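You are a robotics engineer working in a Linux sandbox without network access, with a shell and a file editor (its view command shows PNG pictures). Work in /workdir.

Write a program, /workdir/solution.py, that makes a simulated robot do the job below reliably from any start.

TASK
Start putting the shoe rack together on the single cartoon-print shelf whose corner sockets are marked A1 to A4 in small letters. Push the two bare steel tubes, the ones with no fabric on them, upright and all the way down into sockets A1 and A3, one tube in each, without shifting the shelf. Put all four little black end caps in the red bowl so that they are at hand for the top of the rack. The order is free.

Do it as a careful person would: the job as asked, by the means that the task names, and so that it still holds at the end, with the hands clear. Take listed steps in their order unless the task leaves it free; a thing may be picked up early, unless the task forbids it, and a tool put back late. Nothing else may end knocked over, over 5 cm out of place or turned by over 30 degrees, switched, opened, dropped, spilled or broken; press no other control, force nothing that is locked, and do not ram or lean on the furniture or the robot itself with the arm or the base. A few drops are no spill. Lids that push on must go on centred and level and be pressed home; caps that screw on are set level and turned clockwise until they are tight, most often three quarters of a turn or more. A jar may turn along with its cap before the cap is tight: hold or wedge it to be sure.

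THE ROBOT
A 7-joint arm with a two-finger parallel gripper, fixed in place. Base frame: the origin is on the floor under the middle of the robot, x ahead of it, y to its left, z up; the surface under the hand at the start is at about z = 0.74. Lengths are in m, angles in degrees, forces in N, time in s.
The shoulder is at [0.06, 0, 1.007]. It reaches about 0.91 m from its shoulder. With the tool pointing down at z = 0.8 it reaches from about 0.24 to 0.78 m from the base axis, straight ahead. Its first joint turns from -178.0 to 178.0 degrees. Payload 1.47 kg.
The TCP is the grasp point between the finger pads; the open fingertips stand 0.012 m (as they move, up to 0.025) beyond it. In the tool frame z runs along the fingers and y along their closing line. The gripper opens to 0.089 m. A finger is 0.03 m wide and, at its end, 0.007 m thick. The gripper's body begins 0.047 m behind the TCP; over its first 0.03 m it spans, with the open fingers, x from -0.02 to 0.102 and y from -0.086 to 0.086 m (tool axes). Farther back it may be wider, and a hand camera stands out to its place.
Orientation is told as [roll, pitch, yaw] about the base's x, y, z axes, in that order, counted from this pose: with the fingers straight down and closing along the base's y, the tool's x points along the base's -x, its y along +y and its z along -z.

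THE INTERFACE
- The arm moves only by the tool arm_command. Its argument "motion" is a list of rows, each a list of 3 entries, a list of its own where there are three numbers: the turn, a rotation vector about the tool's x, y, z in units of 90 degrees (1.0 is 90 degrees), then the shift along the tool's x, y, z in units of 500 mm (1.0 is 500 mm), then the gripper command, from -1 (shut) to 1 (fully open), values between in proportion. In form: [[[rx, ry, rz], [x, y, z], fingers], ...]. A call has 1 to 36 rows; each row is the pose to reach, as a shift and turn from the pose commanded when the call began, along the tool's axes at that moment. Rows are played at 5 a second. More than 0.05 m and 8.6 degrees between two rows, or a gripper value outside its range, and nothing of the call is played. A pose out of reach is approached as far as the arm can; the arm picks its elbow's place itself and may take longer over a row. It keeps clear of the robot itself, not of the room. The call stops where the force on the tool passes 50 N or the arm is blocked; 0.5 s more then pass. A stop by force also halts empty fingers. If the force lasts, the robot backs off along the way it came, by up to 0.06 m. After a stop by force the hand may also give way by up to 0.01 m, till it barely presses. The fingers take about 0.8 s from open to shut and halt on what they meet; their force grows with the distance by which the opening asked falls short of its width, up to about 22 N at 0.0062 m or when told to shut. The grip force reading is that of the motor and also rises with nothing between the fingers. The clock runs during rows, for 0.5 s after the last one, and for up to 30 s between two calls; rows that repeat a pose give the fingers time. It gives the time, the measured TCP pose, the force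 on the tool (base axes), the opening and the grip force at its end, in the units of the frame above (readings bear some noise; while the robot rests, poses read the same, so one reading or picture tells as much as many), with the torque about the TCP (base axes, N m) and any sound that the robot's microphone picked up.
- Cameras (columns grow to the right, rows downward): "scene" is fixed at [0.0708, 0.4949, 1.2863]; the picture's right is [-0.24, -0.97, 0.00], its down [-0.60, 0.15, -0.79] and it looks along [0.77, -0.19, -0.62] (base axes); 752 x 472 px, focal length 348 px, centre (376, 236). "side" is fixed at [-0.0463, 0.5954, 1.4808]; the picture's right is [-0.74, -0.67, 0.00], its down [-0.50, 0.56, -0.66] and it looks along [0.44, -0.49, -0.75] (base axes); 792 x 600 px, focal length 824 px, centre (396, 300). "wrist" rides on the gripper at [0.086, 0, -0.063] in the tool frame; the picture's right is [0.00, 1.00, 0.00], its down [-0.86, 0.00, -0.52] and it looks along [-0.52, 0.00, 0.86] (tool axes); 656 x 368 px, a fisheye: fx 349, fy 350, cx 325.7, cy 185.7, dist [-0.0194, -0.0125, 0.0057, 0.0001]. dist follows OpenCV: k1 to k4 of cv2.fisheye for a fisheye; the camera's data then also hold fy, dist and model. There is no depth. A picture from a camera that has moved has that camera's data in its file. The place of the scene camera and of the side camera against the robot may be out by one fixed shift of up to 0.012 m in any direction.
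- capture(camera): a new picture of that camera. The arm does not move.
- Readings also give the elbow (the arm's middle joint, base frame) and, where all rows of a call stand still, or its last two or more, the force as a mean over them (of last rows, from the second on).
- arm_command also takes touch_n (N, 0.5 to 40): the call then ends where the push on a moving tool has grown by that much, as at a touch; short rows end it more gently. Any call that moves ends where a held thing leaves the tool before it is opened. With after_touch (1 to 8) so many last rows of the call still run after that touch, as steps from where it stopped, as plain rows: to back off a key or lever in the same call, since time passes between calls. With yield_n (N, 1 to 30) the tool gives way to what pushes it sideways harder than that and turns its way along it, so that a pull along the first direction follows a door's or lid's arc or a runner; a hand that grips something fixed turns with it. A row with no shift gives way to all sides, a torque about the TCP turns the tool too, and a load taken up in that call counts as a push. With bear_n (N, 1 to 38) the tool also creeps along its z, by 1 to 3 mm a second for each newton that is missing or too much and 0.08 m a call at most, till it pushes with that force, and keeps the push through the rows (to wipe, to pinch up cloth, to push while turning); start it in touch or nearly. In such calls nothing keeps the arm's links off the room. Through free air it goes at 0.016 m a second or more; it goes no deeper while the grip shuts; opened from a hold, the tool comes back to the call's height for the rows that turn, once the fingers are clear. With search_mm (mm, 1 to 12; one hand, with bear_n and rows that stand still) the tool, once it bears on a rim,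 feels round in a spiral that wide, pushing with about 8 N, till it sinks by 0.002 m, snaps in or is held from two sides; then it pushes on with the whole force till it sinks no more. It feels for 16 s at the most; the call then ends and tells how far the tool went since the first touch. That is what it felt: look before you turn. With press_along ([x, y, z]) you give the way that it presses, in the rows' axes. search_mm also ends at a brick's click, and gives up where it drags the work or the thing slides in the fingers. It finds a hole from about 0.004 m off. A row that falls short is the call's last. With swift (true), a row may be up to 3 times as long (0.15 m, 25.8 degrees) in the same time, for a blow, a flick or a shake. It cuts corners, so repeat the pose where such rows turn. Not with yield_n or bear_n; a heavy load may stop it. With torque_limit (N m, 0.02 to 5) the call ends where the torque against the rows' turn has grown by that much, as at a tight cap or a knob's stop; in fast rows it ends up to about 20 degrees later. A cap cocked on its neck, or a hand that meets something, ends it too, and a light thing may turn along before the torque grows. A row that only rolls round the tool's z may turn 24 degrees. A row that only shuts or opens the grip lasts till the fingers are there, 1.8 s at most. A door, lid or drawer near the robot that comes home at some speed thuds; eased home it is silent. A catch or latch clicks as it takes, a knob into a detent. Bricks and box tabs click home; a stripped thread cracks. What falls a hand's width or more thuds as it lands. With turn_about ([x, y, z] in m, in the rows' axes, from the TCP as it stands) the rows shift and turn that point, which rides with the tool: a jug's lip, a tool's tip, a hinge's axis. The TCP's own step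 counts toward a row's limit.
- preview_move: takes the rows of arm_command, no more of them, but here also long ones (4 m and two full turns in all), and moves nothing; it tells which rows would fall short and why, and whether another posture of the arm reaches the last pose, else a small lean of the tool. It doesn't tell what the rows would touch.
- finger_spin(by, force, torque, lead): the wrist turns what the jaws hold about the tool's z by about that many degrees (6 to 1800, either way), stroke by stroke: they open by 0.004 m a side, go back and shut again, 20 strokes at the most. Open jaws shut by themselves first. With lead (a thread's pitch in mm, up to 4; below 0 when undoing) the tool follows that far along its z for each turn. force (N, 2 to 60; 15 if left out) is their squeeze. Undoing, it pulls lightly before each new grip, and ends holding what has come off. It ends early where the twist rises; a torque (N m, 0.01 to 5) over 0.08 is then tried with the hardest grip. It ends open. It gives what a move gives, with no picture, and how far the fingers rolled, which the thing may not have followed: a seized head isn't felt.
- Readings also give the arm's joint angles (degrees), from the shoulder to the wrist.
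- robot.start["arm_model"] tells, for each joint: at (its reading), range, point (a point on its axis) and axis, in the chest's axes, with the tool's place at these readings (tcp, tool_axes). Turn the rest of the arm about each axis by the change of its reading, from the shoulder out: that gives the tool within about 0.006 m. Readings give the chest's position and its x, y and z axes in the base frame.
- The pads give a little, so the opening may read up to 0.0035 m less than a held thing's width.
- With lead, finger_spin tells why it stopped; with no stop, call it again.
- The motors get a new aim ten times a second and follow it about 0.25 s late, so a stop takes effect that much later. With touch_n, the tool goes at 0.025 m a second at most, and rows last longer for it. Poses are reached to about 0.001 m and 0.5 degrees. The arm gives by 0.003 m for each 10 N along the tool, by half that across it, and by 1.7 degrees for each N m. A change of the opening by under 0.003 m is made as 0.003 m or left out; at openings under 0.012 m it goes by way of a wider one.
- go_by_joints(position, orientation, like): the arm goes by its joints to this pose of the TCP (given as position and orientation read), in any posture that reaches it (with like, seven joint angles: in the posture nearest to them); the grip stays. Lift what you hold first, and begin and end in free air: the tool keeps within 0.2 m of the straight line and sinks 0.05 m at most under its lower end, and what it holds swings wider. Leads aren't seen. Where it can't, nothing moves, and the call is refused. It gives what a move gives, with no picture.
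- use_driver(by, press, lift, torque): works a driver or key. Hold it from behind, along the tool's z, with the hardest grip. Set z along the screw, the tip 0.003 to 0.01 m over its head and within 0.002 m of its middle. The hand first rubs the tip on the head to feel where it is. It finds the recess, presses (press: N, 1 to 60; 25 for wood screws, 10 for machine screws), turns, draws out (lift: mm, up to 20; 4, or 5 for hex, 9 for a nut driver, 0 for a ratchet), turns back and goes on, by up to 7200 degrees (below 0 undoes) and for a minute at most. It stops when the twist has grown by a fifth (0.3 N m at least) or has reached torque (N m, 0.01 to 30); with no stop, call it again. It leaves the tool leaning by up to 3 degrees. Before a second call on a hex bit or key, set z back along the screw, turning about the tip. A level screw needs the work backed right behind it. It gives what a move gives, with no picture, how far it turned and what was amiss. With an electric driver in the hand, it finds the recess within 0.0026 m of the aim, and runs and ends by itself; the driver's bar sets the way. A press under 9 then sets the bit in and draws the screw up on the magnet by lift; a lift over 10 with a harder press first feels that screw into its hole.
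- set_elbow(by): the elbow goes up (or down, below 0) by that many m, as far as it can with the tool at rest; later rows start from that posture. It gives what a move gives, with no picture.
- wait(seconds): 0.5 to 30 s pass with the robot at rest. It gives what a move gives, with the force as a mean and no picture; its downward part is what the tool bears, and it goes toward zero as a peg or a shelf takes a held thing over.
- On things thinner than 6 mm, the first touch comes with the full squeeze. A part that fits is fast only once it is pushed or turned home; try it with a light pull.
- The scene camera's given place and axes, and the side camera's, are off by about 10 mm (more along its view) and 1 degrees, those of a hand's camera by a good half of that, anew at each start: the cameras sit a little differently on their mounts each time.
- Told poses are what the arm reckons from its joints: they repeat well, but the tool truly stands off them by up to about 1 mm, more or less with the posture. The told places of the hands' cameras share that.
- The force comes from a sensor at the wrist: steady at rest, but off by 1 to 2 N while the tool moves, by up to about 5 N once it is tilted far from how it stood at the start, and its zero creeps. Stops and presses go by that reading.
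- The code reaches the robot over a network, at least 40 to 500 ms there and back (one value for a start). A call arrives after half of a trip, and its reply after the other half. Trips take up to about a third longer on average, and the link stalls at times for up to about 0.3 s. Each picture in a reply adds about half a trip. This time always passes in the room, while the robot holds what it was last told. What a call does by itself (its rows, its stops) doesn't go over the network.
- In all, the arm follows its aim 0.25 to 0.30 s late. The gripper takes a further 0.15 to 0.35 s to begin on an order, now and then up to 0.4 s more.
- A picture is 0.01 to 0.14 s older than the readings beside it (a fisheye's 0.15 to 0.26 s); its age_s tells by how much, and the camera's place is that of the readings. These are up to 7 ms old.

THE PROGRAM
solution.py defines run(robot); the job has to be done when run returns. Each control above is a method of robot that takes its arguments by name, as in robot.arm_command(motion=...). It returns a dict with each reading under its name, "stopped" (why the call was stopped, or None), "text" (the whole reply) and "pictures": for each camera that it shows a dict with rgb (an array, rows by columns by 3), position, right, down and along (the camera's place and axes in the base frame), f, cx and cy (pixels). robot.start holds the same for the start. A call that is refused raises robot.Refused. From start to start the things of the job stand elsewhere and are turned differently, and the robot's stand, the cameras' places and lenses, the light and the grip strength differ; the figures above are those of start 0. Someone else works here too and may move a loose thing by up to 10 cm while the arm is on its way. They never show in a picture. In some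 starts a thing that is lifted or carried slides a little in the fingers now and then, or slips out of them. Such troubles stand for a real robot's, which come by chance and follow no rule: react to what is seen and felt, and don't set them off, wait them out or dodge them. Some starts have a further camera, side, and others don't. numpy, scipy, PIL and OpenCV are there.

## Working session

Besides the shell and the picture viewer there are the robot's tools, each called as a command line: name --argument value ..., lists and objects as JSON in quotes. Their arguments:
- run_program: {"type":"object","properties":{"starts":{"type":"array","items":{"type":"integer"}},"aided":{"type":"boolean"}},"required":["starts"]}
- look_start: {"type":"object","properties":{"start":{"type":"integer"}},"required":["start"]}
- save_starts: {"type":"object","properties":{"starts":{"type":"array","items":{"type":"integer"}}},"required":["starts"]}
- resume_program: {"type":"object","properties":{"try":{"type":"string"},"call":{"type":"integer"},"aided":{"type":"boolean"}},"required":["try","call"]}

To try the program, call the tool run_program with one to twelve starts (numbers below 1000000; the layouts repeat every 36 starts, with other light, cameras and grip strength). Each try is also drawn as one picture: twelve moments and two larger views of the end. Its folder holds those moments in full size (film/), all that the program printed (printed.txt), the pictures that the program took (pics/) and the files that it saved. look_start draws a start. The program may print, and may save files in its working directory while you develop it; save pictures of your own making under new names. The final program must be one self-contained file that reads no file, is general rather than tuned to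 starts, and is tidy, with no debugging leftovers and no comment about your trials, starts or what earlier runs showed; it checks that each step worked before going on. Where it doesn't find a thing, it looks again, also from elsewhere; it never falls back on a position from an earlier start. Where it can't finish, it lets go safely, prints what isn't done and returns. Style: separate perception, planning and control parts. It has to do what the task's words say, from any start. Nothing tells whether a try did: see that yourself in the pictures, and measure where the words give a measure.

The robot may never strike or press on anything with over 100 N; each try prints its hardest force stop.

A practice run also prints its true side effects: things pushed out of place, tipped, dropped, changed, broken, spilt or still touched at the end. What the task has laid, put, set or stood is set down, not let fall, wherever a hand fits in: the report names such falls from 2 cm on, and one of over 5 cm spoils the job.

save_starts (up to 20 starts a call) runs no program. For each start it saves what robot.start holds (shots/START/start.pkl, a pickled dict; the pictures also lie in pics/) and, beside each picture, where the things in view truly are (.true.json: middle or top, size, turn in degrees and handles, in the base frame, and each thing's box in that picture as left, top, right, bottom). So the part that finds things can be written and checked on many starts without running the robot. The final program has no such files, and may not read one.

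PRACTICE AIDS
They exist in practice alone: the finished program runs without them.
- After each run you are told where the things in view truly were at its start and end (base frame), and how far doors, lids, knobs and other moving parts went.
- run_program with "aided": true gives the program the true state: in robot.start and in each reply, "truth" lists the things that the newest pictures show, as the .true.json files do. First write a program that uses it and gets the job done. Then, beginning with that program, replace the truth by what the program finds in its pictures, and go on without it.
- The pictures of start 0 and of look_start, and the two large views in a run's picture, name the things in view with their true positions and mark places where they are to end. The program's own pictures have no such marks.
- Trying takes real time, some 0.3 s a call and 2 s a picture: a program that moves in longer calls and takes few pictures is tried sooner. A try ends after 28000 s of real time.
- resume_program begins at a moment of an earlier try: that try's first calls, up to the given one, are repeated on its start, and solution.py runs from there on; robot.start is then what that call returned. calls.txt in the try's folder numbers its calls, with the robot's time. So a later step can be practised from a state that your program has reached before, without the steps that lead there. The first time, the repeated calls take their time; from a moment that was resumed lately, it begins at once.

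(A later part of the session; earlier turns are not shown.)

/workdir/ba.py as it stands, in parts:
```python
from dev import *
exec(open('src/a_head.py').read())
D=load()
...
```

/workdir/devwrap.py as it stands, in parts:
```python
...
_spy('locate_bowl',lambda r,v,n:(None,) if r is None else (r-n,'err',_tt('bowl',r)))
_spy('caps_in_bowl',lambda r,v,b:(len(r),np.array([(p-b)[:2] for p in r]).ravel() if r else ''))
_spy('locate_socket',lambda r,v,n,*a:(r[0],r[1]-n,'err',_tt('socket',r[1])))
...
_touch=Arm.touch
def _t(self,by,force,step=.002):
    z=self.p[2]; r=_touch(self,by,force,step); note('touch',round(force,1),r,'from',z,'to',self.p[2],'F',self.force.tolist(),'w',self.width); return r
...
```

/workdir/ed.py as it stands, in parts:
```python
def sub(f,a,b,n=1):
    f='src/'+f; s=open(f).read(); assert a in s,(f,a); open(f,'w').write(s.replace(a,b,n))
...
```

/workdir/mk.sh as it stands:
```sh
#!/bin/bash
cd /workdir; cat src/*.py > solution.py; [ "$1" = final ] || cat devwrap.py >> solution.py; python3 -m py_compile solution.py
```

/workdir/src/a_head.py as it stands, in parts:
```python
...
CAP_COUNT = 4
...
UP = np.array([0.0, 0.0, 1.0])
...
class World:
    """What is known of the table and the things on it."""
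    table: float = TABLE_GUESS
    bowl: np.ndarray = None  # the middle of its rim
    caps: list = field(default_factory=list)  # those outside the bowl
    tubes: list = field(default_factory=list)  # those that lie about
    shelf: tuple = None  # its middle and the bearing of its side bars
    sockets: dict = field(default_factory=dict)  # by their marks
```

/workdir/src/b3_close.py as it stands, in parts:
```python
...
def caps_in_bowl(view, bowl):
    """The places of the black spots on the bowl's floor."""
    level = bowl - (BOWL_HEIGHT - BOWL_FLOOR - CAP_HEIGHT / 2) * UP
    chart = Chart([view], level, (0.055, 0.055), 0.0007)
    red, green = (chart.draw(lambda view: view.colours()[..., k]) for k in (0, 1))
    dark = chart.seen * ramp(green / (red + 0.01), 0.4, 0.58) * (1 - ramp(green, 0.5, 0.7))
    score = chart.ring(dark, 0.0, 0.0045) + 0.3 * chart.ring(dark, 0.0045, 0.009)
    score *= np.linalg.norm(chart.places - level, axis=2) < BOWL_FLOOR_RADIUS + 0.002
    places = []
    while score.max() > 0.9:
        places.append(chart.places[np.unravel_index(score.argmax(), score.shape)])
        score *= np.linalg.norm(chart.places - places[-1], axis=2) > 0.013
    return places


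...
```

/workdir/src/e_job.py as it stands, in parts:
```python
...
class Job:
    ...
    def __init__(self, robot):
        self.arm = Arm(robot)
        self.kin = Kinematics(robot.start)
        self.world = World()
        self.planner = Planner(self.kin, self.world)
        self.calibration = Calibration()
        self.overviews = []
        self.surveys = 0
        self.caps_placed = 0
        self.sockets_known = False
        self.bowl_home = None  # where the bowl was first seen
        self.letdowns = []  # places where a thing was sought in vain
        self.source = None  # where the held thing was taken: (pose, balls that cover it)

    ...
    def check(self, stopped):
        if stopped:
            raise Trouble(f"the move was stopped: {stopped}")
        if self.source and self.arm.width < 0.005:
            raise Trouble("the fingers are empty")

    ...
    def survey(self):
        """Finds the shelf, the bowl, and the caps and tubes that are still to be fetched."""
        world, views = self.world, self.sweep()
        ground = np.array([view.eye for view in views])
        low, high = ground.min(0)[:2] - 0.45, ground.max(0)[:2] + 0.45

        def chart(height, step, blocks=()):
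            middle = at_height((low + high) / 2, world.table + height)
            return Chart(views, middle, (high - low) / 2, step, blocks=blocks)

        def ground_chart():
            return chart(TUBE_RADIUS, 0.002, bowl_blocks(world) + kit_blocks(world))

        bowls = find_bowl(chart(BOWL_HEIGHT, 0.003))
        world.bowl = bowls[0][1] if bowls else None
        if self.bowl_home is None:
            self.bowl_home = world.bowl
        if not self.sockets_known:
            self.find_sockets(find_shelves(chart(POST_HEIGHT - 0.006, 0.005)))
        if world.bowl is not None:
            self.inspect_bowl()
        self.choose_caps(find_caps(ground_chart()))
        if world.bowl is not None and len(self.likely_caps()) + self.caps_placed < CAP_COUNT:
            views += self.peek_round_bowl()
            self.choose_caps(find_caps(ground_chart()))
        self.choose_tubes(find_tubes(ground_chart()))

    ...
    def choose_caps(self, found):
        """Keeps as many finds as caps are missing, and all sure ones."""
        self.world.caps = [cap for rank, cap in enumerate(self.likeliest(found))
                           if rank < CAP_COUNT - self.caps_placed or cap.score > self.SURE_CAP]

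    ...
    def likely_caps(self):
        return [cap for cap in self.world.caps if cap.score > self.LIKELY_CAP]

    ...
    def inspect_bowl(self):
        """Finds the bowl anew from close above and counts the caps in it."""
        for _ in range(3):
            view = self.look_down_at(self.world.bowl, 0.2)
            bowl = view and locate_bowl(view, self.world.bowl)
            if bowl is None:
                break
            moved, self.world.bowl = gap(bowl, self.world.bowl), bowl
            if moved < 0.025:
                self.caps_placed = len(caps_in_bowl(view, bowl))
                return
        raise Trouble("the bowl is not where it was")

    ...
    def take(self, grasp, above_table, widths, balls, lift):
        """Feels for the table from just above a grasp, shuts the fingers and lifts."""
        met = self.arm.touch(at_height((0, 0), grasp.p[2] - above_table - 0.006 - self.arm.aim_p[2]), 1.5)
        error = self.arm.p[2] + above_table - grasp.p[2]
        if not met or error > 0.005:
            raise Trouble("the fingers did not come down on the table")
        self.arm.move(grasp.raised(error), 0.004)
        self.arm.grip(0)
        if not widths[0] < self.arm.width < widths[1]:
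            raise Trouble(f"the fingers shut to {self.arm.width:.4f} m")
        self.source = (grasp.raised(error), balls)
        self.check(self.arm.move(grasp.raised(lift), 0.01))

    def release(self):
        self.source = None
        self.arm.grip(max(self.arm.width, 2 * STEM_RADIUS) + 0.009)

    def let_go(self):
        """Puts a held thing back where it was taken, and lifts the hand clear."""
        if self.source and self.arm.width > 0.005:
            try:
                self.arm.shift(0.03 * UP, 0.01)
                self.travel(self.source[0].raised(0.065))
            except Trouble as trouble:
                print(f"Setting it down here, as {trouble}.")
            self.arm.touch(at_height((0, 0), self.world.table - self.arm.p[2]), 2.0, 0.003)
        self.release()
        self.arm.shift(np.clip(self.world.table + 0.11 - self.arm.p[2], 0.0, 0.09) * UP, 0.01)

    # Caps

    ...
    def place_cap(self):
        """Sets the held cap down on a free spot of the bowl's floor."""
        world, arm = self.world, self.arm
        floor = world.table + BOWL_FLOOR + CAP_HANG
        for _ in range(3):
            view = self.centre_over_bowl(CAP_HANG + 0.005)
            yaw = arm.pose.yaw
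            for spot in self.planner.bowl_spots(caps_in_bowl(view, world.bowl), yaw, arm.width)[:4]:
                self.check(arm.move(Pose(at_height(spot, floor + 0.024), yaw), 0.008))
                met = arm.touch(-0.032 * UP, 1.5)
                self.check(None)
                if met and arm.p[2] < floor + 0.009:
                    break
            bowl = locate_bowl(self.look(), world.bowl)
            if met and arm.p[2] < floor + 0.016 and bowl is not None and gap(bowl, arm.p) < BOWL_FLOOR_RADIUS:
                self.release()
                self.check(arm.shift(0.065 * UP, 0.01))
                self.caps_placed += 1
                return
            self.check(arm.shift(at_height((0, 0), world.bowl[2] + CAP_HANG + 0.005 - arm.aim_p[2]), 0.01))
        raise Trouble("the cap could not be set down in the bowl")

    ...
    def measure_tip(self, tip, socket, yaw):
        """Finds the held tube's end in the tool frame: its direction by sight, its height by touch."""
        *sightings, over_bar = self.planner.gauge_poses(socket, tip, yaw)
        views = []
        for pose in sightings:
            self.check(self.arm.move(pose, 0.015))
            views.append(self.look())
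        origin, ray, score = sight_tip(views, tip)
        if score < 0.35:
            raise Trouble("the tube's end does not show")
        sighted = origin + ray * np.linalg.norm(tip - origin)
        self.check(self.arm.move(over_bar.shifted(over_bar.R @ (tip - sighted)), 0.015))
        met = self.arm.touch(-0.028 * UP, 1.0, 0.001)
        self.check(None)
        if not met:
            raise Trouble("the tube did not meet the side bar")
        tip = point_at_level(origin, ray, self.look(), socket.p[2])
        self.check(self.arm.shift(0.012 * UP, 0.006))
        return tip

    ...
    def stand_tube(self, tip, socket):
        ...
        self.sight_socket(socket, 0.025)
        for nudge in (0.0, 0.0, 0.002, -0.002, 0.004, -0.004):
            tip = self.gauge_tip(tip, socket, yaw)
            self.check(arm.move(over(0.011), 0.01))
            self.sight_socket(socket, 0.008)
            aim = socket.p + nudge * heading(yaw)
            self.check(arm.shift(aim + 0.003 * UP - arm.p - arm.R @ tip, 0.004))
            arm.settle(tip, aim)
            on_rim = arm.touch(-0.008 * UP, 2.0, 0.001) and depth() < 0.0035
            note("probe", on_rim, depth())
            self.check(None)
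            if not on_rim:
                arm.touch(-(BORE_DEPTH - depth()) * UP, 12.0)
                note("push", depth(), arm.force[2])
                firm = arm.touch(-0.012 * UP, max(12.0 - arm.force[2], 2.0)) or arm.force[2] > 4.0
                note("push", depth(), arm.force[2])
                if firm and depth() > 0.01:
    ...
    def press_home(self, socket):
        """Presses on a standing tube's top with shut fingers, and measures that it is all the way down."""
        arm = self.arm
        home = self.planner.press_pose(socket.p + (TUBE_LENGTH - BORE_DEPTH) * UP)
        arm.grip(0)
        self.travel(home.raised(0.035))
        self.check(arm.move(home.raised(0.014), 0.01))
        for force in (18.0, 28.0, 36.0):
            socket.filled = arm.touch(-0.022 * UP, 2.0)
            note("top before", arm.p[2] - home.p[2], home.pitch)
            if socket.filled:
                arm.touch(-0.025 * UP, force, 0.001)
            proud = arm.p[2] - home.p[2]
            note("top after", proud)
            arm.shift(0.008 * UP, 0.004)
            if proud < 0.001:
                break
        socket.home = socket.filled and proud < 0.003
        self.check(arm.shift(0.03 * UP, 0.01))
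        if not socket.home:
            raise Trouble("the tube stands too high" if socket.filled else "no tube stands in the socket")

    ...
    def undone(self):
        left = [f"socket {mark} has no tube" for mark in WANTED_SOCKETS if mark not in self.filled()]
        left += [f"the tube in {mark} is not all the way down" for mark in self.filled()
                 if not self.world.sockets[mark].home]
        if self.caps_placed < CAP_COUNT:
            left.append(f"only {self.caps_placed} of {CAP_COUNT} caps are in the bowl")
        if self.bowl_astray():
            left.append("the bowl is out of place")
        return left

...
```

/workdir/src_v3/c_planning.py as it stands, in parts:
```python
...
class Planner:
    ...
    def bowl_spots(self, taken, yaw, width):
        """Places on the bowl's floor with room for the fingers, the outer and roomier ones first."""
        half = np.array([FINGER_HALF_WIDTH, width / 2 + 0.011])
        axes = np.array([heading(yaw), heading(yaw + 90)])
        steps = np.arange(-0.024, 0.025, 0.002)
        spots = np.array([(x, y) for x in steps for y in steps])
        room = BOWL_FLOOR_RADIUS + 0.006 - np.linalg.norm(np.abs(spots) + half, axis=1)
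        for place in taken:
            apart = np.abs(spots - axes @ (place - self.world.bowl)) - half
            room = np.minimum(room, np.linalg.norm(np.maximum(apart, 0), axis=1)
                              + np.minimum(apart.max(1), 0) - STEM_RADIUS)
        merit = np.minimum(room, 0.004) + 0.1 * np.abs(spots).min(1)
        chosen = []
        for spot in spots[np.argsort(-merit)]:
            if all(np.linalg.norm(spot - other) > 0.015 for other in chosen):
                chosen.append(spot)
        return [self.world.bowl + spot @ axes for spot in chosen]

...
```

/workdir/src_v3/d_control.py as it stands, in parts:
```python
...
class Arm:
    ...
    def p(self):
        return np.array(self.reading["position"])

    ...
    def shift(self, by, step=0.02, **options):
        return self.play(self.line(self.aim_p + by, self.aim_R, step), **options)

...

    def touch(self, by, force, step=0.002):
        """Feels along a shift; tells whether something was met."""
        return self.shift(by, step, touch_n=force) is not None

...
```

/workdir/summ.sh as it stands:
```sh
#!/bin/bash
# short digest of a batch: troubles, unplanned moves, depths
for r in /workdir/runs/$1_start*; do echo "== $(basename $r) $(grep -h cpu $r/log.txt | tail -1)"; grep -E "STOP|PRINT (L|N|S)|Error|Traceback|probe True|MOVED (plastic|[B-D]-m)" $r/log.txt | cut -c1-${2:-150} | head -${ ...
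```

```bash
cd /workdir; ./summ.sh 029; for s in 51 80; do echo ==== $s; grep -n -B14 -A8 "PRINT L" runs/029_start$s/log.txt | cut -c1-210; done
```

```text
== 029_start109 [422 v44] cpu 37.3453
-0.0004 -0.0019 -0.0011 -0.0016 
== 029_start113 [504 v44] cpu 38.2576
0.0005 -0.0009 0.0002 -0.0012 
== 029_start50 [527 v46] cpu 42.2092
-0.0003 -0.0022 -0.0002 -0.0008 
== 029_start51 [886 v86] cpu 95.2732
[196 v19] PRINT Looking again, as the fingers shut to 0.0000 m.
[555 v57] PRINT Looking again, as the tube did not meet the side bar.
-0.0002 -0.0017 -0.0000 -0.0013 
== 029_start72 [444 v46] cpu 42.1089
0.0018 -0.0005 0.0028 -0.0001 
== 029_start80 [721 v67] cpu 66.7201
[504 v47] PRINT Looking again, as the tube did not meet the side bar.
-0.0016 -0.0022 -0.0008 -0.0011 
==== 51
15-[123 v13] locate_tube 0.2895 [3.9 0.5 0. ] -1.0000 err [ 1.4 -0.7]
16-[132 v14] locate_cap [-1. -2.  0.] err [-0.5 -0.2]
17-[136 v15] locate_cap [-1.  0.  0.] err [-1.5 -0.2]
18-[142 v15] touch 1.5000 True from 0.7861 to 0.7647 F [-0.4, 0.1, 1.0] w 0.0340
19-[159 v16] locate_bowl [0.  1.5 0. ] err [-0.5  0.3]
20-[159 v16] caps_in_bowl 0 
21-[166 v16] touch 1.5000 True from 0.7973 to 0.7732 F [-0.4, -0.2, 1.0] w 0.0104
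22-[167 v17] locate_bowl [1.5 0.  0. ] err [1.  0.3]
23-[170 v17] MOVED end cap [393.  11. 752.] call 88 arm_command [392.2  11.8 838.7]
24-[181 v18] locate_cap [-1.  0.  0.] err [-0.5 -0.2]
25-[186 v19] locate_cap [0. 1. 0.] err [-0.5  0.8]
26-[186 v19] MOVED end cap [365. 405. 749.] call 97 arm_command [418.1 374.7 786.2]
27-[188 v19] MOVED end cap [362. 406. 748.] call 98 arm_command [418.9 374.7 764.3]
28-[192 v19] touch 1.5000 True from 0.7862 to 0.7643 F [0.0, -0.1, 1.0] w 0.0344
29:[196 v19] PRINT Looking again, as the fingers shut to 0.0000 m.
30-[258 v28] camera_place [ 86.1  -0.4 -54.8]
31-[269 v29] locate_bowl [-1.5  0.   0. ] err [ 0.3 -0.8]
32-[269 v29] caps_in_bowl 1 [ 14.7 -14.7]
33-[269 v29] likeliest [(1.0, [312, 450]), (0.99, [388, 506]), (0.98, [362, 406]), (0.32, [576, -426]), (0.27, [252, 244]), (0.25, [254, 222])]
34-[269 v29] likeliest [(0.55, [432, 142]), (0.52, [370, 206]), (0.4, [548, 552]), (0.39, [550, 224]), (0.39, [550, 208]), (0.37, [554, 620])]
35-[293 v30] locate_tube 0.3784 [5.  2.6 0. ] 0.0000 err [ 0.7 -0.2]
36-[293 v30] locate_tube 0.3360 [5.1 1.9 0. ] 0.0000 err [ 0.9 -0.9]
37-[299 v31] locate_tube 0.4894 [-3.7 -1.3  0. ] 0.0000 err [ 0.  -1.1]
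--
61-[448 v43] locate_bowl [-3.   1.5  0. ] err [-2.7  2.2]
62-[451 v43] MOVED end cap [366.  37. 752.] call 231 arm_command [365.4  39.2 837.7]
63-[465 v44] locate_tube 0.4446 [-0.   2.1  0. ] 0.0000 err [-0.  1.]
64-[470 v45] locate_tube 0.5070 [-1.  -0.9  0. ] 0.0000 err [-1.   0.2]
65-[475 v45] touch 1.5000 True from 0.7814 to 0.7679 F [0.5, -1.9, 1.5] w 0.0320
66-[491 v46] locate_socket 0.8475 [-0.3  0.6  0. ] err [0.7 0. ]
67-[503 v49] sight_tip 0.6669 [326.2  84.3] [327.8  80.3]
68-[509 v49] touch 1.0000 True from 0.8892 to 0.8818 F [0.0, 1.0, -1.5] w 0.0100
69-[510 v50] point_at_level [ 46.   -0.7 101. ] -36.2640 c [-2.8 -0.1 34.5] true c [-7.3 -0.6 27. ] tilt 90 foot 0.785
70-[524 v53] sight_tip 0.5867 [327.2  83.1] [325.7  84.4]
71-[531 v53] touch 1.0000 True from 0.9022 to 0.8932 F [-0.1, 1.1, -1.1] w 0.0100
72-[532 v54] point_at_level [ 44.2   0.1 110.6] -32.3810 c [-0.   0.  40.9] true c [-7.3  0.2 26.8] tilt 81 foot 0.793
73-[546 v57] sight_tip 0.5423 [326.7  84.4] [327.2  82.9]
74-[555 v57] touch 1.0000 False from 0.9097 to 0.8816 F [0.2, 1.0, -1.0] w 0.0100
75:[555 v57] PRINT Looking again, as the tube did not meet the side bar.
76-[571 v57] touch 2.0000 True from 0.8336 to 0.7694 F [1.1, -1.9, 2.0] w 0.0100
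77-[574 v57] MOVED short ste [367. 208. 745.] call 299 arm_command [380.5 209.8 849.8]
78-[640 v66] camera_place [ 86.1  -0.4 -54.8]
79-[652 v67] locate_bowl [-4.5 -3.   0. ] err [-0.1 -1.2]
80-[652 v67] caps_in_bowl 4 [ 17.5  14.7  16.1 -14.   -9.8  12.6 -10.5 -14. ]
81-[652 v67] likeliest [(0.38, [64, 412]), (0.36, [418, 636]), (0.34, [578, -426]), (0.3, [252, 394]), (0.3, [254, 360]), (0.2, [22, 380])]
82-[652 v67] likeliest [(0.64, [434, 144]), (0.62, [376, 210]), (0.35, [552, 110]), (0.35, [552, 230]), (0.35, [552, 12]), (0.35, [552, 76])]
83-[674 v68] locate_tube 0.3817 [1.6 0.9 0. ] 0.0000 err [ 0.1 -0.3]
==== 80
64-[391 v37] MOVED short ste [585. 506. 843.] call 218 arm_command [560.7 501.4 836.8]
65-[412 v37] touch 2.0000 True from 0.9645 to 0.9489 F [-0.3, -0.4, 1.2] w 0.0000
66-[412 v37] top before -0.0016 -10
67-[418 v37] touch 18.0000 True from 0.9489 to 0.9483 F [-0.3, -0.8, 1.6] w 0.0000
68-[418 v37] top after -0.0022
69-[439 v38] locate_tube 0.3546 [-3.   3.1  0. ] 0.0000 err [-2.4  1.5]
70-[443 v39] locate_tube 0.4808 [ 1.1 -0.5  0. ] 0.0000 err [-1.3  0.9]
71-[448 v39] touch 1.5000 True from 0.7815 to 0.7683 F [0.0, 0.3, -0.2] w 0.0318
72-[464 v40] locate_socket 0.8747 [0.3 0.  0. ] err [0.5 0.4]
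73-[475 v43] sight_tip 0.6782 [327.3  74. ] [325.8  70.7]
74-[480 v43] touch 1.0000 True from 0.8885 to 0.8837 F [0.0, 0.5, 0.4] w 0.0101
75-[482 v44] point_at_level [ 46.2   0.7 103.3] -35.5686 c [-1.8  0.1 36.2] true c [-8.6 -0.3 26.5] tilt 90 foot 0.788
76-[494 v47] sight_tip 0.6662 [326.9  74.1] [327.4  73.8]
77-[504 v47] touch 1.0000 False from 0.9038 to 0.8769 F [-0.3, 0.4, 0.3] w 0.0101
78:[504 v47] PRINT Looking again, as the tube did not meet the side bar.
79-[519 v47] touch 2.0000 True from 0.8333 to 0.7691 F [0.2, 0.5, 0.2] w 0.0101
80-[579 v56] camera_place [ 86.6   0.9 -69.2]
81-[591 v57] locate_bowl [ 0.  -1.5  0. ] err [1.1 1.1]
82-[591 v57] caps_in_bowl 4 [ 15.4  14.7 -12.6 -13.3 -13.3  14.7  16.8 -11.9]
83-[591 v57] likeliest [(0.33, [252, 244]), (0.33, [578, -374]), (0.31, [342, 684]), (0.3, [382, 684]), (0.29, [310, 684]), (0.29, [418, 684])]
84-[591 v57] likeliest [(0.63, [332, 220]), (0.4, [550, 266]), (0.4, [550, 442]), (0.4, [550, 124]), (0.39, [350, 678]), (0.39, [550, 156])]
85-[613 v58] locate_tube 0.3344 [-8.2 -0.4  0. ] -1.5000 err [-3.2  1.2]
86-[613 v58] locate_tube 0.3401 [-4.4 -0.8  0. ] -2.5000 err [0.7 0.8]
```

```bash
cd /workdir; echo "foot after 1.0 N touches"; grep -h point_at_level runs/02[3-9]_start*/log.txt | grep -o "foot .*" | sort | uniq -c; echo "1.5 N touches end z"; grep -h "touch 1.5000" runs/02[3-9]_start*/log.txt | awk '{printf "%s %.3f\n",$5,$9}' | sort | uniq -c; echo "2 N"; grep -h "probe" runs/02[3-9]_start*/log.txt | awk '{printf "%s %.3f\n",$4,$5}' | sort | uniq -c;  grep -h "top before" runs/02[3-9]_start*/log.txt | awk '{printf "%.3f\n",$5}' | sort -n | uniq -c; grep -n "touch" runs/029_start51/calls.txt | head -30
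```

```text
foot after 1.0 N touches
     74 foot 0.778
      1 foot 0.782
      1 foot 0.785
      1 foot 0.788
      1 foot 0.793
1.5 N touches end z
     60 True 0.764
     94 True 0.765
      2 True 0.766
     73 True 0.768
      3 True 0.769
      3 True 0.772
    122 True 0.773
     16 True 0.774
      1 True 0.775
      1 True 0.777
      1 True 0.778
      2 True 0.789
     68 True 0.790
      6 True 0.791
      1 True 0.793
2 N
     14 False 0.004
     49 False 0.005
     10 False 0.006
      5 -0.003
     15 -0.002
     28 -0.001
     13 -0.000
      4 0.000
      5 0.001
      1 0.002
      1 0.003
```

```bash
cd /workdir; grep "touch 1.5000" runs/02[3-9]_start*/log.txt | awk '$9>0.7745' | cut -c1-140 | awk 'NR%6==1'; echo; grep "touch 1.5000" runs/02[3-9]_start*/log.txt | awk '$9>0.7745 && $9<0.785' | cut -c1-140; grep point_at_level runs/02[3-9]_start*/log.txt | grep -v "foot 0.778" | cut -c1-180; sed -n 225,262p runs/029_start51/calls.txt | cut -c1-220
```

```text
runs/024_start10/log.txt:[175 v18] touch 1.5000 True from 0.7975 to 0.7907 F [-0.1, 0.2, 0.9] w 0.0103
runs/024_start11/log.txt:[323 v33] touch 1.5000 True from 0.7974 to 0.7901 F [0.2, -0.2, 1.3] w 0.0105
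runs/024_start14/log.txt:[180 v20] touch 1.5000 True from 0.7971 to 0.7899 F [0.2, 0.0, 1.1] w 0.0104
runs/024_start15/log.txt:[228 v25] touch 1.5000 True from 0.7985 to 0.7897 F [-0.2, 0.0, 0.4] w 0.0102
runs/025_start52/log.txt:[162 v19] touch 1.5000 True from 0.7979 to 0.7897 F [-0.1, 0.5, 1.0] w 0.0104
runs/027_start40/log.txt:[221 v24] touch 1.5000 True from 0.7976 to 0.7898 F [0.0, 0.2, 0.4] w 0.0105
runs/027_start42/log.txt:[262 v28] touch 1.5000 True from 0.7978 to 0.7903 F [0.1, -0.3, 0.9] w 0.0105
runs/027_start45/log.txt:[390 v39] touch 1.5000 True from 0.7979 to 0.7895 F [-0.6, -0.2, 1.3] w 0.0103
runs/027_start47/log.txt:[256 v29] touch 1.5000 True from 0.7979 to 0.7897 F [-0.3, -0.3, 0.6] w 0.0102
runs/027_start49/log.txt:[326 v38] touch 1.5000 True from 0.7974 to 0.7900 F [0.0, -0.2, 0.8] w 0.0106
runs/028_start46/log.txt:[369 v41] touch 1.5000 True from 0.7972 to 0.7898 F [0.3, -0.4, 0.5] w 0.0104
runs/029_start113/log.txt:[237 v22] touch 1.5000 True from 0.7968 to 0.7900 F [-0.7, 0.2, 0.4] w 0.0104
runs/029_start50/log.txt:[302 v28] touch 1.5000 True from 0.7967 to 0.7900 F [0.0, -0.1, 1.5] w 0.0105
runs/029_start80/log.txt:[208 v20] touch 1.5000 True from 0.7973 to 0.7897 F [-0.1, 0.0, 0.9] w 0.0105

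runs/024_start11/log.txt:[234 v25] touch 1.5000 True from 0.7973 to 0.7778 F [-0.3, 0.0, 1.0] w 0.0160
runs/024_start14/log.txt:[235 v24] touch 1.5000 True from 0.7970 to 0.7767 F [0.4, 0.1, 0.5] w 0.0104
runs/028_start44/log.txt:[168 v17] touch 1.5000 True from 0.7969 to 0.7750 F [-0.1, 0.0, 0.2] w 0.0105
runs/027_start39/log.txt:[579 v55] point_at_level [ 44.4  -1.6 100.2] -35.7909 c [-3.8 -0.2 33.3] true c [-5.7 -0.  28.7] tilt 95 foot 0.782
runs/029_start51/log.txt:[510 v50] point_at_level [ 46.   -0.7 101. ] -36.2640 c [-2.8 -0.1 34.5] true c [-7.3 -0.6 27. ] tilt 90 foot 0.785
runs/029_start51/log.txt:[532 v54] point_at_level [ 44.2   0.1 110.6] -32.3810 c [-0.   0.  40.9] true c [-7.3  0.2 26.8] tilt 81 foot 0.793
runs/029_start80/log.txt:[482 v44] point_at_level [ 46.2   0.7 103.3] -35.5686 c [-1.8  0.1 36.2] true c [-8.6 -0.3 26.5] tilt 90 foot 0.788
225 440.1 s capture
226 443.0 s arm_command
227 447.0 s arm_command
228 448.5 s wait
229 448.9 s capture
230 451.2 s arm_command
231 453.6 s arm_command
232 456.0 s arm_command
233 457.7 s go_by_joints
234 459.6 s go_by_joints
235 461.9 s go_by_joints
236 463.1 s go_by_joints
237 464.7 s wait
238 465.1 s capture
239 468.0 s arm_command
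240 469.5 s wait
241 470.0 s capture
242 471.8 s arm_command
243 474.6 s arm_command
244 475.8 s arm_command
245 478.1 s arm_command
246 480.5 s arm_command
247 482.4 s go_by_joints
248 484.6 s go_by_joints
249 486.9 s go_by_joints
250 489.5 s go_by_joints
251 490.9 s wait
252 491.4 s capture
253 494.2 s arm_command
254 495.6 s wait
255 496.1 s capture
256 497.7 s arm_command
257 499.2 s wait
258 499.7 s capture
259 501.4 s arm_command
260 502.8 s wait
261 503.3 s capture
262 505.9 s arm_command
```

```bash
cd /workdir; grep -E "caps_in_bowl|touch 1.5|MOVED end" runs/029_start113/log.txt | cut -c1-150; echo; grep -E "caps_in_bowl|touch 1.5|MOVED end" runs/029_start50/log.txt | cut -c1-150
```

```text
[66 v9] caps_in_bowl 0 
[115 v13] touch 1.5000 True from 0.7855 to 0.7651 F [-0.8, -0.2, 0.6] w 0.0335
[132 v14] caps_in_bowl 0 
[138 v14] touch 1.5000 True from 0.7978 to 0.7734 F [-0.5, 0.0, 0.5] w 0.0104
[142 v15] MOVED end cap [581. 174. 752.] call 79 arm_command [581.2 173.8 837.5]
[162 v17] touch 1.5000 True from 0.7852 to 0.7651 F [-1.1, -0.2, 0.4] w 0.0341
[181 v18] caps_in_bowl 0 
[186 v18] touch 1.5000 True from 0.7974 to 0.7901 F [-0.8, 0.0, 0.8] w 0.0104
[192 v18] touch 1.5000 True from 0.7967 to 0.7731 F [-0.6, 0.0, 0.1] w 0.0104
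[196 v19] MOVED end cap [606. 147. 752.] call 109 arm_command [608.8 145.8 838.2]
[215 v21] touch 1.5000 True from 0.7855 to 0.7650 F [-1.0, 0.1, -0.3] w 0.0341
[232 v22] caps_in_bowl 1 [12.6 -9.1]
[237 v22] touch 1.5000 True from 0.7968 to 0.7900 F [-0.7, 0.2, 0.4] w 0.0104
[242 v22] touch 1.5000 True from 0.7971 to 0.7732 F [-0.7, 0.2, -0.2] w 0.0104
[246 v23] MOVED end cap [610. 147. 752.] call 139 arm_command [580.9 145.8 838. ]
[246 v23] MOVED end cap [580. 146. 752.] call 139 arm_command [580.9 145.8 838. ]
[268 v25] touch 1.5000 True from 0.7851 to 0.7647 F [-0.7, 0.1, -0.1] w 0.0341
[287 v26] caps_in_bowl 2 [ 16.8  -9.1 -14.7  -9.8]
[291 v26] touch 1.5000 True from 0.7979 to 0.7904 F [-0.6, 0.2, 0.0] w 0.0104
[297 v26] touch 1.5000 True from 0.7979 to 0.7736 F [-0.6, 0.2, -0.1] w 0.0104
[301 v27] MOVED end cap [578. 174. 752.] call 169 arm_command [607.2 175.9 838.3]
[301 v27] MOVED end cap [607. 178. 752.] call 169 arm_command [607.2 175.9 838.3]
[322 v29] touch 1.5000 True from 0.7814 to 0.7684 F [-0.3, 0.7, 0.3] w 0.0320
[422 v37] touch 1.5000 True from 0.7815 to 0.7683 F [0.7, 0.5, 0.5] w 0.0320
[504 v44] caps_in_bowl 4 [-14.  -14.7  14.   16.1 -15.4  14.   16.8 -14. ]

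[81 v11] caps_in_bowl 0 
[132 v15] touch 1.5000 True from 0.7855 to 0.7649 F [-0.2, 0.2, 0.9] w 0.0340
[146 v16] caps_in_bowl 0 
[151 v16] touch 1.5000 True from 0.7971 to 0.7731 F [0.1, -0.3, 0.8] w 0.0105
[155 v17] MOVED end cap [496. -16. 752.] call 89 arm_command [492.2 -16.9 838.4]
[174 v19] touch 1.5000 True from 0.7854 to 0.7649 F [-0.1, -0.6, 0.8] w 0.0340
[190 v20] caps_in_bowl 0 
[195 v20] touch 1.5000 True from 0.7972 to 0.7902 F [0.3, -0.1, 1.2] w 0.0105
[200 v20] touch 1.5000 True from 0.7974 to 0.7731 F [0.2, 0.0, 1.1] w 0.0105
[204 v21] MOVED end cap [519. -45. 752.] call 119 arm_command [519.1 -44.9 838.5]
[224 v23] touch 1.5000 True from 0.7854 to 0.7648 F [-0.5, -0.3, 0.8] w 0.0340
[239 v24] caps_in_bowl 0 
[244 v24] touch 1.5000 True from 0.7980 to 0.7902 F [0.0, 0.4, 1.3] w 0.0105
[248 v24] touch 1.5000 True from 0.7972 to 0.7899 F [0.2, 0.4, 0.9] w 0.0105
[253 v24] touch 1.5000 True from 0.7974 to 0.7734 F [0.1, -0.1, 0.7] w 0.0105
[257 v25] MOVED end cap [492. -44. 752.] call 151 arm_command [491.6 -43.4 838.3]
[278 v27] touch 1.5000 True from 0.7854 to 0.7650 F [0.0, 0.0, 0.5] w 0.0340
[293 v28] caps_in_bowl 0 
[298 v28] touch 1.5000 True from 0.7976 to 0.7902 F [0.0, 0.2, 1.2] w 0.0105
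[302 v28] touch 1.5000 True from 0.7967 to 0.7900 F [0.0, -0.1, 1.5] w 0.0105
[305 v28] touch 1.5000 True from 0.7976 to 0.7903 F [0.1, -0.3, 1.4] w 0.0105
[311 v28] touch 1.5000 True from 0.7977 to 0.7733 F [0.1, 0.0, 0.5] w 0.0105
[315 v29] MOVED end cap [491. -16. 752.] call 185 arm_command [519.4 -17.2 838. ]
[315 v29] MOVED end cap [521. -45. 752.] call 185 arm_command [519.4 -17.2 838. ]
[315 v29] MOVED end cap [520. -16. 752.] call 185 arm_command [519.4 -17.2 838. ]
[334 v31] touch 1.5000 True from 0.7813 to 0.7684 F [-0.3, 1.7, -0.9] w 0.0319
[440 v39] touch 1.5000 True from 0.7811 to 0.7682 F [1.1, -1.0, -0.2] w 0.0319
[527 v46] caps_in_bowl 4 [ 16.1  13.3  17.5 -15.4 -12.6  13.3 -11.2 -14. ]
```

```bash
cd /workdir; python3 - <<'E'
from ed import *
import re
sub('d_control.py','def touch(self, by, force, step=0.002):','def touch(self, by, force=2.0, step=0.002):')
sub('e_job.py',"self.arm.aim_p[2]), 1.5)","self.arm.aim_p[2]))")
sub('e_job.py',"self.world.table - self.arm.p[2]), 2.0, 0.003)","self.world.table - self.arm.p[2]), step=0.003)")
sub('e_job.py',"arm.touch(-0.032 * UP, 1.5)","arm.touch(-0.032 * UP)")
sub('e_job.py',"self.arm.touch(-0.028 * UP, 1.0, 0.001)","self.arm.touch(-0.028 * UP, step=0.001)")
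sub('e_job.py',"arm.touch(-0.008 * UP, 2.0, 0.001)","arm.touch(-0.008 * UP, step=0.001)")
sub('e_job.py',"arm.touch(-0.022 * UP, 2.0)","arm.touch(-0.022 * UP)")
sub('a_head.py','''    caps: list = field(default_factory=list)  # those outside the bowl
''','''    stowed: list = field(default_factory=list)  # where caps stand in the bowl, from its middle
    caps: list = field(default_factory=list)  # those outside the bowl
''')
sub('a_head.py','''    sockets: dict = field(default_factory=dict)  # by their marks
''','''    sockets: dict = field(default_factory=dict)  # by their marks

    @property
    def caps_missing(self):
        return CAP_COUNT - len(self.stowed)
''')
sub('e_job.py','''        self.caps_placed = 0
''','')
sub('e_job.py','len(self.likely_caps()) + self.caps_placed < CAP_COUNT','len(self.likely_caps()) < world.caps_missing')
sub('e_job.py','rank < CAP_COUNT - self.caps_placed','rank < self.world.caps_missing')
sub('e_job.py','self.caps_placed = len(caps_in_bowl(view, bowl))','self.world.stowed = caps_in_bowl(view, bowl)')
sub('e_job.py','''            for spot in self.planner.bowl_spots(caps_in_bowl(view, world.bowl), yaw, arm.width)[:4]:''',
'''            for spot in self.planner.bowl_spots(world.stowed + caps_in_bowl(view, world.bowl), yaw, arm.width)[:4]:''')
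sub('e_job.py','''                self.release()
                self.check(arm.shift(0.065 * UP, 0.01))
                self.caps_placed += 1
''','''                self.release()
                world.stowed.append(arm.p - world.bowl)
                self.check(arm.shift(0.065 * UP, 0.01))
''')
sub('e_job.py','''        if self.caps_placed < CAP_COUNT:
            left.append(f"only {self.caps_placed} of {CAP_COUNT} caps are in the bowl")''','''        if self.world.caps_missing > 0:
            left.append(f"only {len(self.world.stowed)} of {CAP_COUNT} caps are in the bowl")''')
sub('b3_close.py','''"""The places of the black spots on the bowl's floor."""''','''"""The places of the black spots on the bowl's floor, from its middle."""''')
sub('b3_close.py','''chart.places - places[-1], axis=2) > 0.013
    return places''','''chart.places - places[-1], axis=2) > 0.013
    return [place - bowl for place in places]''')
sub('c_planning.py','apart = np.abs(spots - axes @ (place - self.world.bowl)) - half','apart = np.abs(spots - axes @ place) - half')
s=open('devwrap.py').read().replace("[(p-b)[:2] for p in r]","[p[:2] for p in r]").replace("def _t(self,by,force,step=.002)","def _t(self,by,force=2.0,step=.002)"); open('devwrap.py','w').write(s)
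E
grep -n caps_placed src/*.py; ./mk.sh; awk 'length>120{print FILENAME": "FNR}' src/*.py
```

```text
(no output)
```

run_program --starts '[87,116,74,75,76,78]' --aided true

```text
start 87: the program ran to its end; ended at 560 s after 336 calls; force stops 0; side effects: none; picture: runs/030_start87/film.png
truly, at the start (base frame, m): short steel tube middle [0.436, 0.145, 0.745], turned 5.0 degrees; socket marked A1 top [0.62, 0.034, 0.76], turned 5.0 degrees; short steel tube middle [0.366, 0.206, 0.745], turned -170.0 degrees; socket marked A3 top [0.583, 0.456, 0.76], turned 5.0 degrees; end cap middle [0.419, 0.374, 0.748], turned 108.0 degrees; plastic bowl middle [0.379, 0.025, 0.764], turned 81.0 degrees; end cap middle [0.271, 0.328, 0.748], turned -157.0 degrees; end cap middle [0.388, 0.508, 0.748], turned -85.0 degrees; end cap middle [0.311, 0.451, 0.748], turned 127.0 degrees
truly, at the end (base frame, m): short steel tube middle [0.621, 0.035, 0.842], turned -3.0 degrees; socket marked A1 top [0.62, 0.035, 0.76], turned 5.0 degrees; short steel tube middle [0.586, 0.457, 0.843], turned -153.0 degrees; socket marked A3 top [0.586, 0.457, 0.76], turned 5.0 degrees; end cap middle [0.364, 0.01, 0.752], turned 68.0 degrees; plastic bowl middle [0.379, 0.025, 0.764], turned 81.0 degrees; end cap middle [0.393, 0.011, 0.752], turned 130.0 degrees; end cap middle [0.365, 0.039, 0.752], turned -134.0 degrees; end cap middle [0.394, 0.039, 0.752], turned 77.0 degrees; A-marked shoe rack shelf middle [0.716, 0.255, 0.759], turned 5.0 degrees
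Looking again, as no cap shows at its place.
Done: the tubes stand in A1 and A3 and the caps are in the bowl.

start 116: the program ran to its end; ended at 485 s after 285 calls; force stops 0; side effects: none; picture: runs/030_start116/film.png
truly, at the start (base frame, m): short steel tube middle [0.482, 0.312, 0.745], turned -160.0 degrees; socket marked A1 top [0.62, 0.084, 0.76], turned 5.0 degrees; short steel tube middle [0.327, 0.217, 0.745], turned 8.0 degrees; socket marked A3 top [0.583, 0.506, 0.76], turned 5.0 degrees; end cap middle [0.407, 0.391, 0.748], turned 147.0 degrees; plastic bowl middle [0.454, -0.048, 0.764], turned 168.0 degrees; end cap middle [0.323, 0.279, 0.748], turned -66.0 degrees; end cap middle [0.415, 0.485, 0.748], turned 176.0 degrees; end cap middle [0.356, 0.462, 0.748], turned -102.0 degrees
truly, at the end (base frame, m): short steel tube middle [0.621, 0.085, 0.842], turned 8.0 degrees; socket marked A1 top [0.62, 0.085, 0.76], turned 5.0 degrees; short steel tube middle [0.584, 0.506, 0.842], turned -136.0 degrees; socket marked A3 top [0.584, 0.506, 0.76], turned 5.0 degrees; end cap middle [0.441, -0.062, 0.752], turned 87.0 degrees; plastic bowl middle [0.454, -0.048, 0.764], turned 168.0 degrees; end cap middle [0.47, -0.061, 0.752], turned -126.0 degrees; end cap middle [0.44, -0.034, 0.752], turned 116.0 degrees; end cap middle [0.469, -0.033, 0.752], turned -173.0 degrees; B-marked shoe rack shelf middle [0.886, -0.065, 0.835], turned -82.0 degrees; C-marked shoe rack shelf middle [0.884, -0.05, 0.797], turned -82.0 degrees; A-marked shoe rack shelf middle [0.715, 0.305, 0.759], turned 5.0 degrees; D-marked shoe rack shelf middle [0.886, -0.065, 0.759], turned -82.0 degrees; empty fabric panel middle [0.7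, -0.358, 0.744], its own corners [[0.595, -0.27, 0.74], [0.566, -0.38, 0.741], [0.805, -0.44, 0.74], [0.834, -0.331, 0.74]], 100% lying open
Done: the tubes stand in A1 and A3 and the caps are in the bowl.

start 74: the program ran to its end; ended at 560 s after 341 calls; force stops 0; side effects: none; picture: runs/030_start74/film.png
truly, at the start (base frame, m): short steel tube middle [0.348, 0.421, 0.745], turned 89.0 degrees; socket marked A1 top [0.57, 0.034, 0.76], turned 5.0 degrees; short steel tube middle [0.242, 0.225, 0.745], turned -82.0 degrees; socket marked A3 top [0.533, 0.456, 0.76], turned 5.0 degrees; end cap middle [0.394, 0.277, 0.748], turned 86.0 degrees; plastic bowl middle [0.385, -0.061, 0.764], turned 0.0 degrees; end cap middle [0.36, 0.231, 0.748], turned 30.0 degrees; end cap middle [0.409, 0.375, 0.748], turned 145.0 degrees; end cap middle [0.237, 0.372, 0.748], turned 151.0 degrees; A-marked shoe rack shelf middle [0.665, 0.255, 0.759], turned 5.0 degrees
truly, at the end (base frame, m): short steel tube middle [0.57, 0.035, 0.842], turned 8.0 degrees; socket marked A1 top [0.569, 0.035, 0.76], turned 5.0 degrees; short steel tube middle [0.532, 0.457, 0.842], turned -132.0 degrees; socket marked A3 top [0.531, 0.456, 0.76], turned 5.0 degrees; end cap middle [0.37, -0.048, 0.752], turned 66.0 degrees; plastic bowl middle [0.385, -0.061, 0.764], turned 0.0 degrees; end cap middle [0.399, -0.048, 0.752], turned -22.0 degrees; end cap middle [0.37, -0.074, 0.752], turned 95.0 degrees; end cap middle [0.399, -0.076, 0.752], turned 72.0 degrees; empty fabric panel middle [0.65, -0.408, 0.744], its own corners [[0.545, -0.32, 0.74], [0.516, -0.43, 0.741], [0.755, -0.49, 0.74], [0.784, -0.381, 0.74]], 100% lying open; B-marked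 shoe rack shelf middle [0.836, -0.115, 0.835], turned -82.0 degrees; C-marked shoe rack shelf middle [0.834, -0.1, 0.797], turned -82.0 degrees; D-marked shoe rack shelf middle [0.836, -0.115, 0.759], turned -82.0 degrees
Looking again, as no cap shows at its place.
Done: the tubes stand in A1 and A3 and the caps are in the bowl.

start 75: the program ran to its end; ended at 424 s after 295 calls; force stops 0; side effects: none; picture: runs/030_start75/film.png
truly, at the start (base frame, m): short steel tube middle [0.35, 0.382, 0.745], turned 90.0 degrees; socket marked A1 top [0.57, 0.034, 0.76], turned 5.0 degrees; short steel tube middle [0.278, 0.307, 0.745], turned 81.0 degrees; socket marked A3 top [0.533, 0.456, 0.76], turned 5.0 degrees; end cap middle [0.443, 0.379, 0.748], turned -128.0 degrees; plastic bowl middle [0.423, -0.015, 0.764], turned 79.0 degrees; end cap middle [0.319, 0.38, 0.748], turned 128.0 degrees; end cap middle [0.45, 0.522, 0.748], turned 46.0 degrees; end cap middle [0.317, 0.491, 0.748], turned -104.0 degrees; A-marked shoe rack shelf middle [0.665, 0.255, 0.759], turned 5.0 degrees
truly, at the end (base frame, m): short steel tube middle [0.571, 0.036, 0.842], turned 9.0 degrees; socket marked A1 top [0.57, 0.036, 0.76], turned 5.0 degrees; short steel tube middle [0.532, 0.458, 0.842], turned -17.0 degrees; socket marked A3 top [0.532, 0.458, 0.76], turned 5.0 degrees; end cap middle [0.409, -0.001, 0.752], turned -168.0 degrees; plastic bowl middle [0.423, -0.015, 0.764], turned 79.0 degrees; end cap middle [0.437, -0.003, 0.752], turned 38.0 degrees; end cap middle [0.437, -0.029, 0.752], turned -15.0 degrees; end cap middle [0.409, -0.029, 0.752], turned -164.0 degrees; B-marked shoe rack shelf middle [0.836, -0.115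, 0.835], turned -82.0 degrees; C-marked shoe rack shelf middle [0.834, -0.1, 0.797], turned -82.0 degrees; D-marked shoe rack shelf middle [0.836, -0.115, 0.759], turned -82.0 degrees; A-marked shoe rack shelf middle [0.665, 0.257, 0.759], turned 5.0 degrees; empty fabric panel middle [0.65, -0.408, 0.744], its own corners [[0.545, -0.32, 0.74], [0.516, -0.43, 0.741], [0.755, -0.49, 0.74], [0.784, -0.381, 0.74]], 100% lying open
Done: the tubes stand in A1 and A3 and the caps are in the bowl.

start 76: the program ran to its end; ended at 617 s after 343 calls; force stops 0; side effects: none; picture: runs/030_start76/film.png
truly, at the start (base frame, m): short steel tube middle [0.327, 0.421, 0.745], turned 88.0 degrees; socket marked A1 top [0.62, 0.084, 0.76], turned 5.0 degrees; short steel tube middle [0.29, 0.396, 0.745], turned -85.0 degrees; socket marked A3 top [0.583, 0.506, 0.76], turned 5.0 degrees; end cap middle [0.469, 0.371, 0.748], turned -124.0 degrees; plastic bowl middle [0.425, 0.145, 0.764], turned -175.0 degrees; end cap middle [0.407, 0.361, 0.748], turned -102.0 degrees; end cap middle [0.545, 0.524, 0.748], turned -175.0 degrees; end cap middle [0.394, 0.476, 0.748], turned 36.0 degrees; A-marked shoe rack shelf middle [0.715, 0.305, 0.759], turned 5.0 degrees
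truly, at the end (base frame, m): short steel tube middle [0.619, 0.087, 0.842], turned 19.0 degrees; socket marked A1 top [0.619, 0.087, 0.76], turned 5.0 degrees; short steel tube middle [0.585, 0.509, 0.842], turned -136.0 degrees; socket marked A3 top [0.584, 0.509, 0.76], turned 5.0 degrees; end cap middle [0.439, 0.157, 0.752], turned -145.0 degrees; plastic bowl middle [0.425, 0.142, 0.764], turned -175.0 degrees; end cap middle [0.41, 0.158, 0.752], turned -142.0 degrees; end cap middle [0.439, 0.141, 0.752], turned 91.0 degrees; end cap middle [0.411, 0.129, 0.752], turned 6.0 degrees; A-marked shoe rack shelf middle [0.715, 0.307, 0.759], turned 5.0 degrees
Looking again, as the cap has moved.
Done: the tubes stand in A1 and A3 and the caps are in the bowl.

start 78: the program ran to its end; ended at 433 s after 291 calls; force stops 0; side effects: none; picture: runs/030_start78/film.png
truly, at the start (base frame, m): short steel tube middle [0.521, 0.453, 0.745], turned -77.0 degrees; socket marked A1 top [0.62, 0.084, 0.76], turned 5.0 degrees; short steel tube middle [0.378, 0.314, 0.745], turned 76.0 degrees; socket marked A3 top [0.583, 0.506, 0.76], turned 5.0 degrees; end cap middle [0.466, 0.413, 0.748], turned -101.0 degrees; plastic bowl middle [0.417, 0.085, 0.764], turned -26.0 degrees; end cap middle [0.32, 0.389, 0.748], turned 31.0 degrees; end cap middle [0.465, 0.564, 0.748], turned 112.0 degrees; end cap middle [0.335, 0.537, 0.748], turned -126.0 degrees
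truly, at the end (base frame, m): short steel tube middle [0.619, 0.085, 0.842], turned 21.0 degrees; socket marked A1 top [0.619, 0.085, 0.76], turned 5.0 degrees; short steel tube middle [0.582, 0.507, 0.842], turned 76.0 degrees; socket marked A3 top [0.582, 0.507, 0.76], turned 5.0 degrees; end cap middle [0.403, 0.071, 0.752], turned -131.0 degrees; plastic bowl middle [0.417, 0.085, 0.764], turned -26.0 degrees; end cap middle [0.431, 0.07, 0.752], turned -59.0 degrees; end cap middle [0.404, 0.1, 0.752], turned 73.0 degrees; end cap middle [0.432, 0.098, 0.752], turned -176.0 degrees; A-marked shoe rack shelf middle [0.714, 0.306, 0.759], turned 5.0 degrees; B-marked shoe rack shelf middle [0.886, -0.065, 0.835], turned -82.0 degrees; C-marked shoe rack shelf middle [0.884, -0.05, 0.797], turned -82.0 degrees
Done: the tubes stand in A1 and A3 and the caps are in the bowl.
```

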